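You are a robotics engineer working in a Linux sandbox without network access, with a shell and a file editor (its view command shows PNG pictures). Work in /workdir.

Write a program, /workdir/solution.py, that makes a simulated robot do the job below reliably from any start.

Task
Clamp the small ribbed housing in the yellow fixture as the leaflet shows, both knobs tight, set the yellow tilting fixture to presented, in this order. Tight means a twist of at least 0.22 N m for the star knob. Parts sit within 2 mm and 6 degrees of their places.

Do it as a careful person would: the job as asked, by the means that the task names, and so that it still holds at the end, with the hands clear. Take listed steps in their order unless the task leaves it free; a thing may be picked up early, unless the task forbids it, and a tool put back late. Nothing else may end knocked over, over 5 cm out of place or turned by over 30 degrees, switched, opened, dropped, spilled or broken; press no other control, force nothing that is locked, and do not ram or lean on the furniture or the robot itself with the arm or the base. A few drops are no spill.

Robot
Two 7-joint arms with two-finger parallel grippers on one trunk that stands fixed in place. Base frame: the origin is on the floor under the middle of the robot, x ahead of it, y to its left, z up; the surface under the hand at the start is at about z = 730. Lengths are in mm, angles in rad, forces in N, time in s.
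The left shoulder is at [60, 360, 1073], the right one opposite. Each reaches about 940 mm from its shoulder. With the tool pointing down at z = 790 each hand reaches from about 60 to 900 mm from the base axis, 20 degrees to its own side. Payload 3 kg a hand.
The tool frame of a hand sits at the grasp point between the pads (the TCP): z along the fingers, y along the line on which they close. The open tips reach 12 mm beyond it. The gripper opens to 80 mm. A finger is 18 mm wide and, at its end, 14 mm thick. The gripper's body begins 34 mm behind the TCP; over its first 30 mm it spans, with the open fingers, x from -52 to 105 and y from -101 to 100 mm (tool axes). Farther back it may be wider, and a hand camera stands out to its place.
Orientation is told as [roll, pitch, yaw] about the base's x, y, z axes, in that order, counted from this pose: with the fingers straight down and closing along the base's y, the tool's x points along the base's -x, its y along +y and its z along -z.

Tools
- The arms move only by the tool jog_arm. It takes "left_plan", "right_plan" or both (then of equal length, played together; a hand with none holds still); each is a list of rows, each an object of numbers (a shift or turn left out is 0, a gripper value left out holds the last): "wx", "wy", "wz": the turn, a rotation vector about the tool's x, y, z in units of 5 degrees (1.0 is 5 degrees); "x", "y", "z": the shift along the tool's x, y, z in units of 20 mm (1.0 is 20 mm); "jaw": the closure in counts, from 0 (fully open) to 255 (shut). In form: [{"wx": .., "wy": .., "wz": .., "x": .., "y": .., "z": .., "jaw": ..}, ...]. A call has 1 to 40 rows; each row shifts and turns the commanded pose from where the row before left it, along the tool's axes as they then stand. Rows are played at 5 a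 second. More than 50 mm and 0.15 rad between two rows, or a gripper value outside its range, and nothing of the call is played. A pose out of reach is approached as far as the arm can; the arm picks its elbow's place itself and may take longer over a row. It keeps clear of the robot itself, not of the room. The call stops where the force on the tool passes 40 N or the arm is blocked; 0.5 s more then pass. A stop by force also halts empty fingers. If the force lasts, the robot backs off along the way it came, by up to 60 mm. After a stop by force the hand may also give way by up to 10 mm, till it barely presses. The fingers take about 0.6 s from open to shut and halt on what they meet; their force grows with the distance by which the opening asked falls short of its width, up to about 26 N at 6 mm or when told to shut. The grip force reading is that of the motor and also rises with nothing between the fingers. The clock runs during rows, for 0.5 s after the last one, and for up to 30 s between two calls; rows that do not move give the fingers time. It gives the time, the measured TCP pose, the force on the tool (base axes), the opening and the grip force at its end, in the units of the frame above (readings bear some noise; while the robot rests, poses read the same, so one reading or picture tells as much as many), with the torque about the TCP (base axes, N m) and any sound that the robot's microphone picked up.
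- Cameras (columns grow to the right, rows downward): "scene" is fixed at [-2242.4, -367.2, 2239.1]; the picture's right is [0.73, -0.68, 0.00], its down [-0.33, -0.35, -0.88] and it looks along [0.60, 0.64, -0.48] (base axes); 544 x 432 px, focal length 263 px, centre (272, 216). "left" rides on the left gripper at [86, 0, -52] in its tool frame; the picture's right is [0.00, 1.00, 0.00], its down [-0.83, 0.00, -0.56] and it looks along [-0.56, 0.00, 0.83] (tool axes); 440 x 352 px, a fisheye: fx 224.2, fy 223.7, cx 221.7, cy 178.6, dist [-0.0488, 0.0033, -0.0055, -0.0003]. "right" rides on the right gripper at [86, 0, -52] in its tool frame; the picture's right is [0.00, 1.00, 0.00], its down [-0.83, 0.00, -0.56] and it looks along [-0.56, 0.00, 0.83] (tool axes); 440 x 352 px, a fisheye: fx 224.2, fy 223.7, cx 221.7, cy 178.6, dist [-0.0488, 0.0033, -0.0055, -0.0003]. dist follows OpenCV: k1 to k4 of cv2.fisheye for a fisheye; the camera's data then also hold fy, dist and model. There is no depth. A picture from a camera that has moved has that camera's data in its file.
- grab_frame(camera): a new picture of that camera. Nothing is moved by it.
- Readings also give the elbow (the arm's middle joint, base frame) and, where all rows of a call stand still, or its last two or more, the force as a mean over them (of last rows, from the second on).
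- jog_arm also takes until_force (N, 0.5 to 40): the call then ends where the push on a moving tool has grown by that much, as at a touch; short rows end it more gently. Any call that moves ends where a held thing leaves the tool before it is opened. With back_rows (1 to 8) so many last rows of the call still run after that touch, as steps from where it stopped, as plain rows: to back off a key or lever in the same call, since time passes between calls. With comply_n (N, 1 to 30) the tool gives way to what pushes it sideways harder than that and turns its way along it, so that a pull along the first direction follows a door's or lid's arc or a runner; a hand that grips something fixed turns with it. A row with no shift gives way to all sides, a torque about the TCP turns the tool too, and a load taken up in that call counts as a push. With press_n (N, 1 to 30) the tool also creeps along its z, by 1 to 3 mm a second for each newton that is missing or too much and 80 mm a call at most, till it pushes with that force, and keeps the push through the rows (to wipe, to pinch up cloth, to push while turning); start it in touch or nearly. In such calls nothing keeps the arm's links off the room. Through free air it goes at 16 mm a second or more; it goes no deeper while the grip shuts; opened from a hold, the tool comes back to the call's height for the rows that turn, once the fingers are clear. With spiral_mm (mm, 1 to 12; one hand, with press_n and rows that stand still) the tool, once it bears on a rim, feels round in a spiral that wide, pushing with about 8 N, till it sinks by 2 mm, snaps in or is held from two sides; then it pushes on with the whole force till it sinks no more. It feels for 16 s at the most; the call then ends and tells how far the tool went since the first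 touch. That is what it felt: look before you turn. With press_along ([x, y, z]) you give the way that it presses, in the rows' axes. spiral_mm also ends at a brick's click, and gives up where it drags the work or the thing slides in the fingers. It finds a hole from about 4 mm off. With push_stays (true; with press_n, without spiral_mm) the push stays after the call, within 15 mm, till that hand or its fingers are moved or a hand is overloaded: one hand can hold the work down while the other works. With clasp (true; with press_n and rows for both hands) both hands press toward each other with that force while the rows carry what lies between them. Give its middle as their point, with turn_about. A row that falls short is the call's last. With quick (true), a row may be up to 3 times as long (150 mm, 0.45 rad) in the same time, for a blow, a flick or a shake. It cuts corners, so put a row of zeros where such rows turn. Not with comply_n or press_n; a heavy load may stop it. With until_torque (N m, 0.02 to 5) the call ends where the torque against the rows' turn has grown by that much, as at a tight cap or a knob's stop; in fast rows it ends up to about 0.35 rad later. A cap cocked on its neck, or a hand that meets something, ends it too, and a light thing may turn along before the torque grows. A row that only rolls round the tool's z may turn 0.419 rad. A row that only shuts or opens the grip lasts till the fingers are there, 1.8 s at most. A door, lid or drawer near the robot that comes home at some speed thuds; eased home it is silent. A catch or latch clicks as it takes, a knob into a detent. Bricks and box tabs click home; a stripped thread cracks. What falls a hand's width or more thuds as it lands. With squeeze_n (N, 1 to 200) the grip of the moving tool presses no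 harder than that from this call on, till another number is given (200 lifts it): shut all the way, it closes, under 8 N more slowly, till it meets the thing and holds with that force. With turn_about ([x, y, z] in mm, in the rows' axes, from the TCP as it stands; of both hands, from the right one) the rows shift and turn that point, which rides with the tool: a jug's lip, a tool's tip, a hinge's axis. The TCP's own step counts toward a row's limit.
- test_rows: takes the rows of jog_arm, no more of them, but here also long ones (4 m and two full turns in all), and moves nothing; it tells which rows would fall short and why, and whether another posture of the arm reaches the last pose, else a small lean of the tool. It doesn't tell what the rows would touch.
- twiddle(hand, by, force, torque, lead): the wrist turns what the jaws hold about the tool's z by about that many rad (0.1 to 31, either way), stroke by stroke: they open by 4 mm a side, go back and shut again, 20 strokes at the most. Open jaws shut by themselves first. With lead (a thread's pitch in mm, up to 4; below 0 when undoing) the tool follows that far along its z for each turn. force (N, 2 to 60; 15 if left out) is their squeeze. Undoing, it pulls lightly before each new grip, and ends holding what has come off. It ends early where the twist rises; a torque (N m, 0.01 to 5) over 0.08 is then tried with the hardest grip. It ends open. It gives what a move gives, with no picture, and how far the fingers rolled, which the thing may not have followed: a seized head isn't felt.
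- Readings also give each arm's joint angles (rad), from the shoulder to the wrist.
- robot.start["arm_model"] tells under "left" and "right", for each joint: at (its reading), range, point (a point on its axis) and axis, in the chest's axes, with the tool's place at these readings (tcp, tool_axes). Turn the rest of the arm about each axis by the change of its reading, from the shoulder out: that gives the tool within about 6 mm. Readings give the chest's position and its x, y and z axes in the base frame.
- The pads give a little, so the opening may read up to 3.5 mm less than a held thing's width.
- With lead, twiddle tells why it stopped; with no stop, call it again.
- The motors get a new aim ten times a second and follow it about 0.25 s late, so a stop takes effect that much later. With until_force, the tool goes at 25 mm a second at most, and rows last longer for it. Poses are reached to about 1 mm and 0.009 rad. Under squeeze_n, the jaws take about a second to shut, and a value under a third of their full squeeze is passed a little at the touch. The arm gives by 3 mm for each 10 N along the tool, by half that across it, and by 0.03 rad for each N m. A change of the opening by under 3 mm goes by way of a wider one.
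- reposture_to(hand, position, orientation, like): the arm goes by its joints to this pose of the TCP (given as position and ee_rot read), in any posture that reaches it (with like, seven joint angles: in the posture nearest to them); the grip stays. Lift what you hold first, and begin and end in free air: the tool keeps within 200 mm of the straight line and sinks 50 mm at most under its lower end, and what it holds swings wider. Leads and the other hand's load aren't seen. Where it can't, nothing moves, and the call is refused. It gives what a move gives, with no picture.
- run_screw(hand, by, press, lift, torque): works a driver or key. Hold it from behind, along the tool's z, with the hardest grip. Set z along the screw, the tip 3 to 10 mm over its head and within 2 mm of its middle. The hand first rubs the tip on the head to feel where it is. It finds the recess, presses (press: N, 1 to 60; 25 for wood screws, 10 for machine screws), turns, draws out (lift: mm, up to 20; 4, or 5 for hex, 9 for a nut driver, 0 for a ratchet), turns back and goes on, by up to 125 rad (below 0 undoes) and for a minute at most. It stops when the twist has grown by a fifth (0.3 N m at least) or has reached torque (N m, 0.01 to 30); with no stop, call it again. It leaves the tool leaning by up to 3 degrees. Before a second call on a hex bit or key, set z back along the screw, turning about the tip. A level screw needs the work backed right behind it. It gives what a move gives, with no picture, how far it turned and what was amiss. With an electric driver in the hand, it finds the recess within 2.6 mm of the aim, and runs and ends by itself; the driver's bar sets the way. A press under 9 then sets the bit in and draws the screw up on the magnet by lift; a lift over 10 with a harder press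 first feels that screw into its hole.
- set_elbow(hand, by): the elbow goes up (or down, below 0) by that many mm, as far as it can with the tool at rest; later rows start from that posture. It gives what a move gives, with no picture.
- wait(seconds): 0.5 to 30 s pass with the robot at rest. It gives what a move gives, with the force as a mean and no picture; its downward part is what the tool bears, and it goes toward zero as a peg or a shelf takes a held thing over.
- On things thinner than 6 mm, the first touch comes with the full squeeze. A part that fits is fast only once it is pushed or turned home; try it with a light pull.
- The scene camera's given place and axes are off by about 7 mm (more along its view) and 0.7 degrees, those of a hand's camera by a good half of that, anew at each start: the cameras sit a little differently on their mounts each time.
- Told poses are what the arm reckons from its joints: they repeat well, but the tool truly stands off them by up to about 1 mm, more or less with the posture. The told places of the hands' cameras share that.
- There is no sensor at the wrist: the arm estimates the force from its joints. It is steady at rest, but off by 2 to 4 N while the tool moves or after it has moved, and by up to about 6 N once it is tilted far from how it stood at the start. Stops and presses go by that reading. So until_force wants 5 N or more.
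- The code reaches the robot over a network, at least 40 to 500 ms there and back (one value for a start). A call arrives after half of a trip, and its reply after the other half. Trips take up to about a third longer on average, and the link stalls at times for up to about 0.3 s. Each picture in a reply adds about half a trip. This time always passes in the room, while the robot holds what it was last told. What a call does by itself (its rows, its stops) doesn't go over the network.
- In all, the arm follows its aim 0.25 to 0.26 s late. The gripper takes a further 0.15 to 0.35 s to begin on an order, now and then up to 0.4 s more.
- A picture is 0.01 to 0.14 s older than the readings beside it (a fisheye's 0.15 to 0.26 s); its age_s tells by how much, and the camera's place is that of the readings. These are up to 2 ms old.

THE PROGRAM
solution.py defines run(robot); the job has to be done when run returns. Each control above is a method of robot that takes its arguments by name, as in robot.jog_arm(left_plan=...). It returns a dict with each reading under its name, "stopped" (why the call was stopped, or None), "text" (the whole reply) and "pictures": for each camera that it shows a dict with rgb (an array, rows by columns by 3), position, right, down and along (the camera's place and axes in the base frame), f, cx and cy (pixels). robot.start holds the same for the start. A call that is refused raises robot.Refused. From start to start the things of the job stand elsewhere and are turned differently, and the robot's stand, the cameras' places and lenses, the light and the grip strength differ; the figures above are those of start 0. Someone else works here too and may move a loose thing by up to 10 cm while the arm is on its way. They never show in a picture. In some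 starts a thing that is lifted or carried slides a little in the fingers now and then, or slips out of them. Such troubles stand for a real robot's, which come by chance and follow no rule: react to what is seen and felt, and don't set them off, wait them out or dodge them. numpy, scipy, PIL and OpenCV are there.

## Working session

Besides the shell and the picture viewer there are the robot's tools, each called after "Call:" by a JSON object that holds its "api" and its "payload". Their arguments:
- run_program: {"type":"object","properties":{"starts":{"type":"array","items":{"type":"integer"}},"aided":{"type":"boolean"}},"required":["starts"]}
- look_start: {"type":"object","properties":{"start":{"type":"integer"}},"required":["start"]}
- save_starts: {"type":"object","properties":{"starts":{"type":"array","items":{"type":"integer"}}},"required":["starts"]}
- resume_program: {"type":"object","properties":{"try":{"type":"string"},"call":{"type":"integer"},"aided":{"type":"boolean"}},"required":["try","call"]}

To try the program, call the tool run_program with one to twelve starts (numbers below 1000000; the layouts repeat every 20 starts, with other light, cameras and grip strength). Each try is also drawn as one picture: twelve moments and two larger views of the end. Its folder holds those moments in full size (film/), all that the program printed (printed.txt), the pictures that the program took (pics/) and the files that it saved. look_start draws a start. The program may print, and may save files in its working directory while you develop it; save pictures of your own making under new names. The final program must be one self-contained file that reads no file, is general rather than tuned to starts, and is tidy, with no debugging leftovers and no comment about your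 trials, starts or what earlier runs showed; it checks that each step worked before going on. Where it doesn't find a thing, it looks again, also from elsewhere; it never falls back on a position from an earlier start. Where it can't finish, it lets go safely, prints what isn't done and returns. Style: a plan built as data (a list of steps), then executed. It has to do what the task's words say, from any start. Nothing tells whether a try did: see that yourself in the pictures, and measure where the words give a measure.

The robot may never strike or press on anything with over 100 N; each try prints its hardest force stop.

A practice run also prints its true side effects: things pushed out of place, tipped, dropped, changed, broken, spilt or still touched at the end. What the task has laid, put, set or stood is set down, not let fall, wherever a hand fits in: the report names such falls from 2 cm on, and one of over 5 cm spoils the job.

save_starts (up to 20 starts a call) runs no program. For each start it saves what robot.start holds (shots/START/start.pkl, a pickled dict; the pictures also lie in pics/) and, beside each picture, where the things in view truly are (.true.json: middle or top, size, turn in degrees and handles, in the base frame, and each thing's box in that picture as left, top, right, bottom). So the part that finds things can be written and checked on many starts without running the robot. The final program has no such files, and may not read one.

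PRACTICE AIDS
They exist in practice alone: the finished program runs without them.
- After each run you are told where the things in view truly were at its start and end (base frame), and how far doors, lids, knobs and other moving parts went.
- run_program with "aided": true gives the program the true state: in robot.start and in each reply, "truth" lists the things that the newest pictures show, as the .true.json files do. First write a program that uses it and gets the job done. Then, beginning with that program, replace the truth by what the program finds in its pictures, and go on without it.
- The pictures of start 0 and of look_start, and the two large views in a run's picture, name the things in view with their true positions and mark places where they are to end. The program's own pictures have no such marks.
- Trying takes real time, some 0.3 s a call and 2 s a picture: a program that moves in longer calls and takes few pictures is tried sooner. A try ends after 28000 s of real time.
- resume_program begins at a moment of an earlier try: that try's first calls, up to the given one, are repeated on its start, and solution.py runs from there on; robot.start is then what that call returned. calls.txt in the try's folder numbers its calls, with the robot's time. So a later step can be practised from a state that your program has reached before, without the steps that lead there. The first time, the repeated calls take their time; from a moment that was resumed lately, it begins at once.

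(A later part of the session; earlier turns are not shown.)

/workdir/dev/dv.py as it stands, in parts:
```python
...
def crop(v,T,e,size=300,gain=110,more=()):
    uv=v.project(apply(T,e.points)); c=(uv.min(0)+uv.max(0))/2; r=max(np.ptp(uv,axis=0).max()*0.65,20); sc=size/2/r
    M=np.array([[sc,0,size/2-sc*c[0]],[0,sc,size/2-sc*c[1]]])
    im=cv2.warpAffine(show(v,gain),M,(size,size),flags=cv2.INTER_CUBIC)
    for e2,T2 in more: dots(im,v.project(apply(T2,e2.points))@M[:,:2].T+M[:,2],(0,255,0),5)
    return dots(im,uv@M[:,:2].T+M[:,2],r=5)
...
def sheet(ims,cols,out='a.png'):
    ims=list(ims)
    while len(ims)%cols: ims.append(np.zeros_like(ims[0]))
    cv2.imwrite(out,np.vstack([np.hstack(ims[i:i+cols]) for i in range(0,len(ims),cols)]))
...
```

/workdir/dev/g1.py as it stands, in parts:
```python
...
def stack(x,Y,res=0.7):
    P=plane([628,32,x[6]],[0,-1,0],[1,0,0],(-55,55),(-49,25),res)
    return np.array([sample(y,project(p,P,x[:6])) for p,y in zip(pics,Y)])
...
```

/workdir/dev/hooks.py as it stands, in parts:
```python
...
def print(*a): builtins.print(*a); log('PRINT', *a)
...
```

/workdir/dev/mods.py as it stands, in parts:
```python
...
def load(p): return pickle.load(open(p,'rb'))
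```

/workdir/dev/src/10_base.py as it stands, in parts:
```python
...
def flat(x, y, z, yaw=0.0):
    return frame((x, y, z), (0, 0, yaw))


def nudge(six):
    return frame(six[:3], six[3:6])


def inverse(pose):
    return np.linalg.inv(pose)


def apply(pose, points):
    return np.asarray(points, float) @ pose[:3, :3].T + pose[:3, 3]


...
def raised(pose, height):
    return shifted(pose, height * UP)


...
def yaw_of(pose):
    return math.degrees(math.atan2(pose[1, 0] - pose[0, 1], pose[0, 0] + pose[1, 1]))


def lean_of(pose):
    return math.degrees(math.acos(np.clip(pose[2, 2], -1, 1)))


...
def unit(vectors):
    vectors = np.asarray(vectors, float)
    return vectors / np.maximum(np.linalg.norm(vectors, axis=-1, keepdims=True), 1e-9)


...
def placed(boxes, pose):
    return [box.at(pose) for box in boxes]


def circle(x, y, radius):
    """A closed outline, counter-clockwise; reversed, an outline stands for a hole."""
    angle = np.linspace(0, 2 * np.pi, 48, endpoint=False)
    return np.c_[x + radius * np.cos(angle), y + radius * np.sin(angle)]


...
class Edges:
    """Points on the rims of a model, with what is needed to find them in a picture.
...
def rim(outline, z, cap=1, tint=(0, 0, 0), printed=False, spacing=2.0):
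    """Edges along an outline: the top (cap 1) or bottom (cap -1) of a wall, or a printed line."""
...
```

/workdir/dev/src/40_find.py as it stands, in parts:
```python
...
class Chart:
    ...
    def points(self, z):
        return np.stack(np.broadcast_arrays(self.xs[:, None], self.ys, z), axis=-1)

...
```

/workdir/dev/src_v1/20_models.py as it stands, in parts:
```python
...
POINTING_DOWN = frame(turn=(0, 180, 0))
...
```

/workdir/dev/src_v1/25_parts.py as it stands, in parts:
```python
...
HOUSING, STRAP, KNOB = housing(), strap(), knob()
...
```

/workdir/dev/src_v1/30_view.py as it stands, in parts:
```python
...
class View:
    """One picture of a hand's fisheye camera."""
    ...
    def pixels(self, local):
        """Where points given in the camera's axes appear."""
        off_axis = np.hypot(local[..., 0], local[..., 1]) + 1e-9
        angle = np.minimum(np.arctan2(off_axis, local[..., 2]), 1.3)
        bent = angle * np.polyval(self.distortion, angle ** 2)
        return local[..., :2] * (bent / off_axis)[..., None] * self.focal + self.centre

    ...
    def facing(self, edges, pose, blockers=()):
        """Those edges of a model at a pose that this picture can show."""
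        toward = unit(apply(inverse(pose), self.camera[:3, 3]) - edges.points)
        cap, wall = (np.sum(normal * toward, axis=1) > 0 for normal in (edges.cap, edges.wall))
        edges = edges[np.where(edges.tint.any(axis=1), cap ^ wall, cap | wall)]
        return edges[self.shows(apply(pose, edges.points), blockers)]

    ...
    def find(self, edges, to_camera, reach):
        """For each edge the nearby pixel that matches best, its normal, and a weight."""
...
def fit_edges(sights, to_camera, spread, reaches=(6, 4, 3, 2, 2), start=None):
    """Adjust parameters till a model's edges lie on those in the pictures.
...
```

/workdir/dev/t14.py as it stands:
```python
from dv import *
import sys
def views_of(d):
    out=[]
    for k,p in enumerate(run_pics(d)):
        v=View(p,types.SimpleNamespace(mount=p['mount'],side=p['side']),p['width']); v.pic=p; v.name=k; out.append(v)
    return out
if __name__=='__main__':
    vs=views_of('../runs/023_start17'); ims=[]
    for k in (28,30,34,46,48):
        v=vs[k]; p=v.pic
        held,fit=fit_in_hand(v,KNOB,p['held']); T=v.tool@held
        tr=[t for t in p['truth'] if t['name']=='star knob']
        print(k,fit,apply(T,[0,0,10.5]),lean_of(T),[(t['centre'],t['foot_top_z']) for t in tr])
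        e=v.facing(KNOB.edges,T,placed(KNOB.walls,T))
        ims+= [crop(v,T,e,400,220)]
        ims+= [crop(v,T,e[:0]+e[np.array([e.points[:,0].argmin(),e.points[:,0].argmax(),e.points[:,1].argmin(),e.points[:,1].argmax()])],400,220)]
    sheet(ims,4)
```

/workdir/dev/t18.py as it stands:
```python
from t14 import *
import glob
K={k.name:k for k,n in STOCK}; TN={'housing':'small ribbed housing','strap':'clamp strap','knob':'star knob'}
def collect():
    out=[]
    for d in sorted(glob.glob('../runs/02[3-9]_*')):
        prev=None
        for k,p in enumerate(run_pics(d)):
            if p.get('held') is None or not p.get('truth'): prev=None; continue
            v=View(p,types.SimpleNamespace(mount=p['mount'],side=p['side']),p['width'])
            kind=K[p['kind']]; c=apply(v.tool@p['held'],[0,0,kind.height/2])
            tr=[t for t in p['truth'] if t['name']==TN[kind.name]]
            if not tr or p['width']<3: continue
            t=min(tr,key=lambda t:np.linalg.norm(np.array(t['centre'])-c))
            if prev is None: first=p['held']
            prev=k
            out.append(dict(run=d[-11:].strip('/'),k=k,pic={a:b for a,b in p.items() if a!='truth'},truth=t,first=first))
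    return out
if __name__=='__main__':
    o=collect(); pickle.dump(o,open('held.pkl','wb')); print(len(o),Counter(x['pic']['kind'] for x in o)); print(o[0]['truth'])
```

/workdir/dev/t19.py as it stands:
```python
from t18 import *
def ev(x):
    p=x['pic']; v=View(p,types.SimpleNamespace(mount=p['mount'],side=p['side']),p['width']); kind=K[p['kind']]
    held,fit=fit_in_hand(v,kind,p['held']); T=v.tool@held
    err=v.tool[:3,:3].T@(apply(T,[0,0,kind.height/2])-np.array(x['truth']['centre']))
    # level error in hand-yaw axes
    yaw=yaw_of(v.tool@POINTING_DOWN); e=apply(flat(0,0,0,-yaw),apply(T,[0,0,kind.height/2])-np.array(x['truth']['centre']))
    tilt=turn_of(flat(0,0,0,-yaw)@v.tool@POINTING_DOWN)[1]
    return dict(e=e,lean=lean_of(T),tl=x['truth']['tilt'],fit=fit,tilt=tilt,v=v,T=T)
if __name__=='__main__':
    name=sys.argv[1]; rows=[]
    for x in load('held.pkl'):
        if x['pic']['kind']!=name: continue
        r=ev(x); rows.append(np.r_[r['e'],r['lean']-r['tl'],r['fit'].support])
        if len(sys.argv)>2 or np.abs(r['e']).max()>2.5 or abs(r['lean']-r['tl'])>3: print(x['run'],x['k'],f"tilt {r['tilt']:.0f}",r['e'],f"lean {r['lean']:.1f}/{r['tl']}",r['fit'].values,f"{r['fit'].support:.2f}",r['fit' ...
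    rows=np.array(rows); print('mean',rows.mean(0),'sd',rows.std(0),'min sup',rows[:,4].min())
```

```bash
cd /workdir/dev; cat > t20.py <<'E'
from t18 import *
last=None
for x in load('held.pkl'):
    p=x['pic']; v=View(p,types.SimpleNamespace(mount=p['mount'],side=p['side']),p['width']); kind=K[p['kind']]
    T=v.tool@x['first']; yaw=yaw_of(v.tool@POINTING_DOWN)
    e=apply(flat(0,0,0,-yaw),np.array(x['truth']['centre'])-apply(T,[0,0,kind.height/2]))
    key=(x['run'],x['first'].tobytes())
    if key!=last: print(); print(x['run'][-7:],kind.name[0],x['k'],end=': ')
    last=key
    print(f"({e[0]:.0f},{e[1]:.0f},{e[2]:.0f}|{x['truth']['tilt']-lean_of(T):.0f})",end='')
E
python t20.py | awk '{print}' | cut -c1-110
```

```text
start17 h 11: (1,-1,-0|-0)(1,-0,-1|0)(1,-0,-0|0)
start17 s 16: (2,-1,0|-0)(2,0,-0|-0)(2,0,-1|1)
start17 s 23: (-0,1,-0|-0)(2,-0,0|-1)(2,-0,-0|-0)
start17 k 28: (1,0,1|-0)(2,0,1|-0)(2,0,0|0)(1,1,1|-0)(2,0,1|-0)(2,1,1|-0)(2,1,1|-0)
start17 k 39: (2,-1,-0|-0)(0,-1,-0|-0)(1,-2,-1|-1)
start17 k 46: (1,-2,-0|-0)(2,-1,-0|1)(1,-1,-0|-0)
start17 h 11: (1,-0,0|-0)(1,-0,0|0)(1,0,-0|-0)
start17 s 16: (2,-2,-1|-0)(2,-1,-1|-1)(2,-1,-0|0)
start17 s 23: (-0,1,-0|-0)(2,0,-0|-0)(1,-1,-0|-0)(1,0,-0|0)
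start17 k 29: (-0,-1,-0|-0)(2,-1,-1|0)(2,-1,-1|0)
start17 k 35: (1,1,0|-0)(1,0,0|-0)(1,0,0|-0)
_start6 h 11: (0,1,-1|-0)
_start6 h 19: (0,1,-0|-0)(5,-0,-3|1)(5,-0,-3|0)
_start6 s 32: (-1,-1,-1|-0)(1,0,-6|-0)(0,-0,-6|-1)(0,0,-0|-0)(1,-0,-0|-1)(0,0,-0|0)(0,0,-0|-0)
_start6 k 45: (1,-0,-1|-0)(1,-1,-1|-0)(1,-1,-1|-0)
_start6 k 51: (-0,-0,-2|-0)(0,-0,-1|0)(1,0,-1|-0)
_start8 h 11: (-2,-1,0|-0)(8,-1,-4|3)(8,-1,-4|-2)
_start8 s 16: (-0,-1,-0|1)(-2,-0,-1|-1)(-2,-1,-0|-1)
_start8 s 21: (-0,1,-0|-0)(-1,-1,-2|3)(-1,-1,-3|-3)(-1,-0,-2|-4)
_start8 k 27: (1,0,-1|-0)(1,-0,-3|0)(1,-0,-3|-1)
_start8 k 35: (0,1,0|-0)(0,0,-0|-0)(1,-0,-0|0)
start40 h 13: (0,1,-0|-0)(0,-0,-0|-0)(0,0,-1|-0)
start40 s 18: (-1,0,-0|-0)(1,-1,-0|0)(1,-0,-0|0)(-0,-1,-0|-0)(2,-1,-1|-0)(2,-0,-1|0)(2,-1,-0|0)
start40 k 29: (-1,-1,-4|-0)
start41 h 11: (1,-1,-1|-0)(-2,2,-1|-0)(-1,2,-1|-1)(-1,2,-0|-0)
start41 s 17: (2,1,0|-0)(-0,1,0|-0)(-0,1,-0|0)(-0,2,-0|1)(0,1,-0|-0)(0,-0,0|-0)(0,1,-0|-0)
start41 k 30: (0,1,-0|-0)(-0,-0,0|-0)(-1,-0,-0|-0)
start41 k 36: (0,0,-0|-0)(1,-0,-0|-0)(1,-1,-0|0)
start42 h 13: (-0,-1,-0|-0)(-0,1,-1|-1)(-0,1,-1|1)(-0,1,-1|-0)
start42 s 19: (-1,-0,-1|-0)(-0,1,-0|0)(-0,1,-1|0)(-0,1,-1|-0)(-1,0,-1|-0)(-1,0,-1|-1)(0,1,-1|0)(0,1,-1|0)
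start42 k 33: (1,-0,0|-0)(-0,0,-0|-0)(0,0,0|-0)
start42 k 39: (-0,-1,1|-0)(-1,-0,1|0)(-1,1,0|1)
start43 h 13: (0,-1,-1|-0)(-1,1,-0|0)(-1,1,-0|0)
start43 s 18: (1,0,0|-0)(-1,1,0|1)(-0,1,0|-0)(-0,1,-0|1)(2,1,-0|-0)(1,1,-1|-0)(0,1,-1|0)(1,1,-2|-0)
start43 k 30: (1,1,-0|-0)(1,1,-0|1)(1,1,-1|1)
start43 k 36: (0,-0,-1|-0)(1,-0,-0|0)(0,-1,-1|-0)
start44 h 11: (1,-2,-1|-0)(-2,1,0|-0)(-3,1,-0|-0)(-2,1,0|-1)
start44 s 17: (1,-2,-1|-0)(-2,1,-1|1)(-1,1,-0|0)
start44 s 22: (-1,1,-0|-0)(-2,1,-1|0)(-2,1,-1|-0)(-2,1,-0|0)
start44 k 28: (1,-0,0|-0)(1,-0,0|-0)(1,-1,-0|-0)
start44 k 34: (1,-0,-1|-0)(3,-1,-0|1)(2,-1,-0|0)
start45 h 11: (1,-0,-0|-0)(1,-2,-1|0)(1,-1,-1|0)
start45 s 16: (1,-2,0|-0)(2,-1,-0|1)(1,-1,-1|-0)
start45 s 23: (1,0,-0|-0)(2,0,-1|0)(2,-0,-1|0)(2,-1,-0|0)
start45 k 29: (1,-1,1|-0)(0,1,1|1)(1,0,1|0)(1,-1,-0|-0)(0,1,-0|1)(1,1,-0|-1)
start47 h 12: (0,1,-0|-0)(-0,2,0|1)(-0,1,-1|1)
start47 s 17: (2,1,-0|-0)(3,1,-1|0)(2,1,-0|-0)(2,2,-0|0)
start49 h 11: (1,-1,-1|-0)(2,1,-2|0)(1,1,-2|0)
start49 s 16: (1,1,-0|-0)(-1,1,-1|0)(0,1,-1|-1)
start49 s 23: (1,1,-1|-0)(-1,1,-1|0)(-1,1,-1|0)(-2,1,-1|0)
start49 k 29: (2,1,-0|-0)(1,1,-0|0)(1,1,0|-0)
start49 k 35: (-1,1,1|-0)
start50 h 12: (-2,1,-0|-0)
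start52 h 18: (1,1,0|-0)(1,-1,-0|1)(1,-0,0|0)
start52 s 23: (-1,-0,-1|-0)(2,-1,-0|1)(3,-1,-0|-1)(2,-0,-1|-0)(-1,-1,-0|-0)(1,-0,-0|-0)(1,-0,-0|-0)(2,-1,-0|0)
start52 k 47: (2,-1,-1|-0)(3,-0,-0|-0)(2,-1,-0|-0)(2,-1,0|0)
start54 h 13: (-0,-2,0|-0)(-0,1,0|-0)(0,1,1|-0)
start54 s 18: (0,-1,0|-0)(1,1,-0|-0)(1,1,-0|0)(1,1,-0|-1)(1,-1,-0|-0)(1,1,-1|-0)(1,1,-0|-0)(1,1,-1|-1)
start54 k 39: (-0,1,-1|-0)(2,-1,-1|0)(2,-0,-1|-0)(3,-0,-0|-0)(2,0,-1|-0)(1,1,-1|-0)(1,1,-1|-1)
start56 h 11: (-1,-0,0|-0)(-5,-0,-2|2)(-6,1,-1|-2)(-5,1,-2|-1)
start56 s 17: (2,-1,-1|-0)(2,1,-1|-1)(3,1,-2|-0)
```

```bash
cd /workdir/dev; cat > t21.py <<'E'
from t19 import *
H={(x['run'][-2:],x['k']):x for x in load('held.pkl') if x['run'].startswith('029')}
ims=[]
for key in (('42',33),('45',29),('41',31),('52',48)):
    x=H[key]; r=ev(x); v=r['v']; T=r['T']
    e=v.facing(KNOB.edges,T,placed(KNOB.walls,T))
    ext=e[np.array([e.points[:,0].argmin(),e.points[:,0].argmax(),e.points[:,1].argmin(),e.points[:,1].argmax()])]
    ims+=[crop(v,T,ext,480,230),crop(v,T,e,480,230)]
sheet(ims[::2]+ims[1::2],4)
E
python t21.py
```

```text
(no output)
```

View /workdir/dev/a.png

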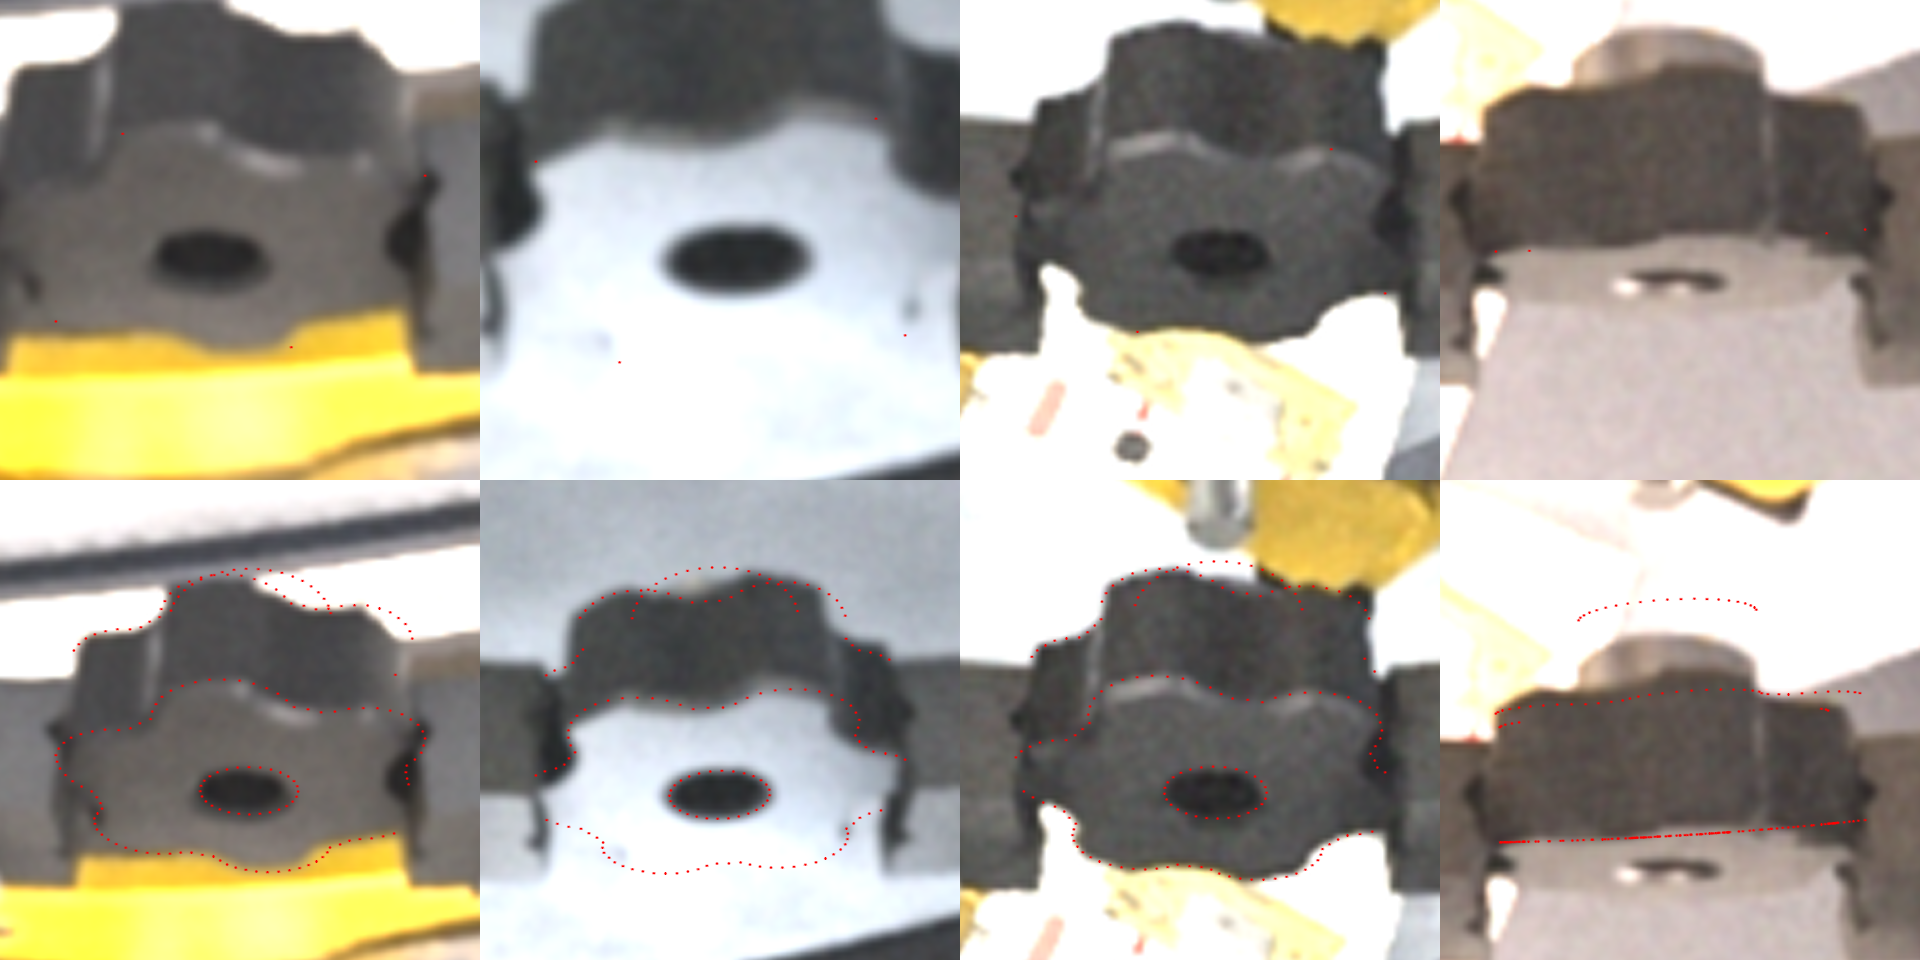

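```bash
cd /workdir/dev; cat > t22.py <<'E'
from t18 import *
from scipy.optimize import minimize
def model(r0,a,b,zb,zt,hole,hub,hz,dtop):
    th=np.linspace(0,2*np.pi,180,endpoint=False); r=r0-a*np.cos(6*th)+b*np.cos(12*th)
    st=lambda r:np.c_[r*np.cos(th),r*np.sin(th)]
    return [rim(st(r-dtop),zt,1,spacing=1.2),rim(st(r),zb,-1,spacing=1.2),rim(circle(0,0,hole)[::-1],zt,spacing=1.0),rim(circle(0,0,hub),hz,-1,spacing=1.2)]
data=[]
for x in load('held.pkl'):
    p=x['pic']
    if p['kind']!='knob' or (x['run'][-2:] in('t8','40') and x['k']<30) or (x['run'][-2:]=='52' and x['k']>48): continue
    v=View(p,types.SimpleNamespace(mount=p['mount'],side=p['side']),p['width'])
    data.append([v,raised(v.tool@x['first'],-0.3),np.zeros(6),x])
def refit(P,reaches,spread=(3,2,0.01,0.5,0.7,15)):
    E=model(*P); E=E[0]+E[1]+E[2]+E[3]; s=[]
    for d in data:
        v,T,val,_=d; T2=T@nudge(val); cam=inverse(v.camera)
        f=fit_edges([(v,v.facing(E,T2,placed(KNOB.walls,T2)))],lambda w,_:cam@T@nudge(w),spread,reaches,val); d[2]=f.values; s.append(f.support)
    return np.array(s)
P=np.array([16.3,1.7,0,9.5,21,4.5,8,0,0])
s=refit(P,(6,4,3,2,2)); print(s.mean(),s.min())
for it in range(6):
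    # linearised shape update
    A=[];B=[];W=[]
    E0=model(*P); n=[len(e) for e in E0]
    def pts(Q):
        th=np.arctan2(E0[0].points[:,1],E0[0].points[:,0]); th1=np.arctan2(E0[1].points[:,1],E0[1].points[:,0])
        def st(th,d,z): r=Q[0]-Q[1]*np.cos(6*th)+Q[2]*np.cos(12*th)-d; return np.c_[r*np.cos(th),r*np.sin(th),np.full(len(th),z)]
        def ci(e,r,z): u=unit(e.points[:,:2]); return np.c_[r*u,np.full(len(u),z)]
        return np.vstack([st(th,Q[8],Q[4]),st(th1,0,Q[3]),ci(E0[2],Q[5],Q[4]),ci(E0[3],Q[6],Q[7])])
    E=E0[0]+E0[1]+E0[2]+E0[3]; Hs=np.diag(1/np.array([1,1,1,1,0.2,1,1,1,1.])**2); g=np.zeros(9)
    for v,T,val,_ in data:
        T2=T@nudge(val); cam=inverse(v.camera)
        idx=Edges(np.c_[E.table[:,:12],np.zeros((len(E),3))]); e=v.facing(E,T2,placed(KNOB.walls,T2))
        sel=np.array([np.flatnonzero((E.points==q).all(1))[0] for q in e.points])
        tg,inw,w=v.find(e,cam@T2,2.5)
        m=lambda Q,val:np.sum((v.pixels(apply(cam@T@nudge(val),pts(Q)[sel]))-tg)*inw,1)
        m0=m(P,val); J=np.stack([(m(P+d,val)-m0)/.02 for d in .02*np.eye(9)],1); Jp=np.stack([(m(P,val+d)-m0)/.02 for d in .02*np.eye(6)],1)
        w=w/(1+(m0/0.8)**2)**2
        Hp=Jp.T*w@Jp+np.diag(np.array((3,2,0.01,0.5,0.7,15))**-2.); C=J.T*w@Jp
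        Hs+=J.T*w@J-C@np.linalg.solve(Hp,C.T); g+=J.T*w@m0
    P=P-np.linalg.solve(Hs,g); s=refit(P,(3,2,2)); print(P,s.mean(),s.min())
err=np.array([apply(flat(0,0,0,-yaw_of(v.tool@POINTING_DOWN)),apply(T@nudge(val),[0,0,10.5])-np.array(x['truth']['centre'])) for v,T,val,x in data]); print(err.mean(0),err.std(0),np.abs(err).max(0))
E=model(*P); E=E[0]+E[1]+E[2]+E[3]
sheet([crop(v,T@nudge(val),v.facing(E,T@nudge(val),placed(KNOB.walls,T@nudge(val))),400,230) for v,T,val,x in data[3::8][:7]+data[-8:-7]],4)
E
time python t22.py
```

```text
0.46309700460586334 0.2859799202706687
[16.39  1.73 -0.07  8.95 20.69  4.32  8.06 -0.42 -0.06] 0.5054299268134433 0.29903031868188507
[16.29  1.73 -0.12  9.28 21.05  4.15  8.01  0.14 -0.11] 0.5345966370281023 0.3066515025633375
[16.45  1.76 -0.15  8.5  20.49  4.11  8.08 -0.62 -0.16] 0.5259252430905108 0.33879865118273
[16.33  1.75 -0.18  8.9  20.84  4.11  8.01 -0.06 -0.19] 0.5469696193400903 0.3167092519320779
[16.39  1.76 -0.19  8.6  20.64  4.07  8.06 -0.26 -0.22] 0.5504460634070384 0.3193318815207862
[16.38  1.77 -0.2   8.49 20.59  4.05  8.1  -0.21 -0.25] 0.5522943937590593 0.3234888446443764
[-0.49  0.33 -0.13] [1.31 0.8  0.58] [4.76 1.69 1.3 ]
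real	0m6.697s
user	0m6.399s
sys	0m0.153s
```

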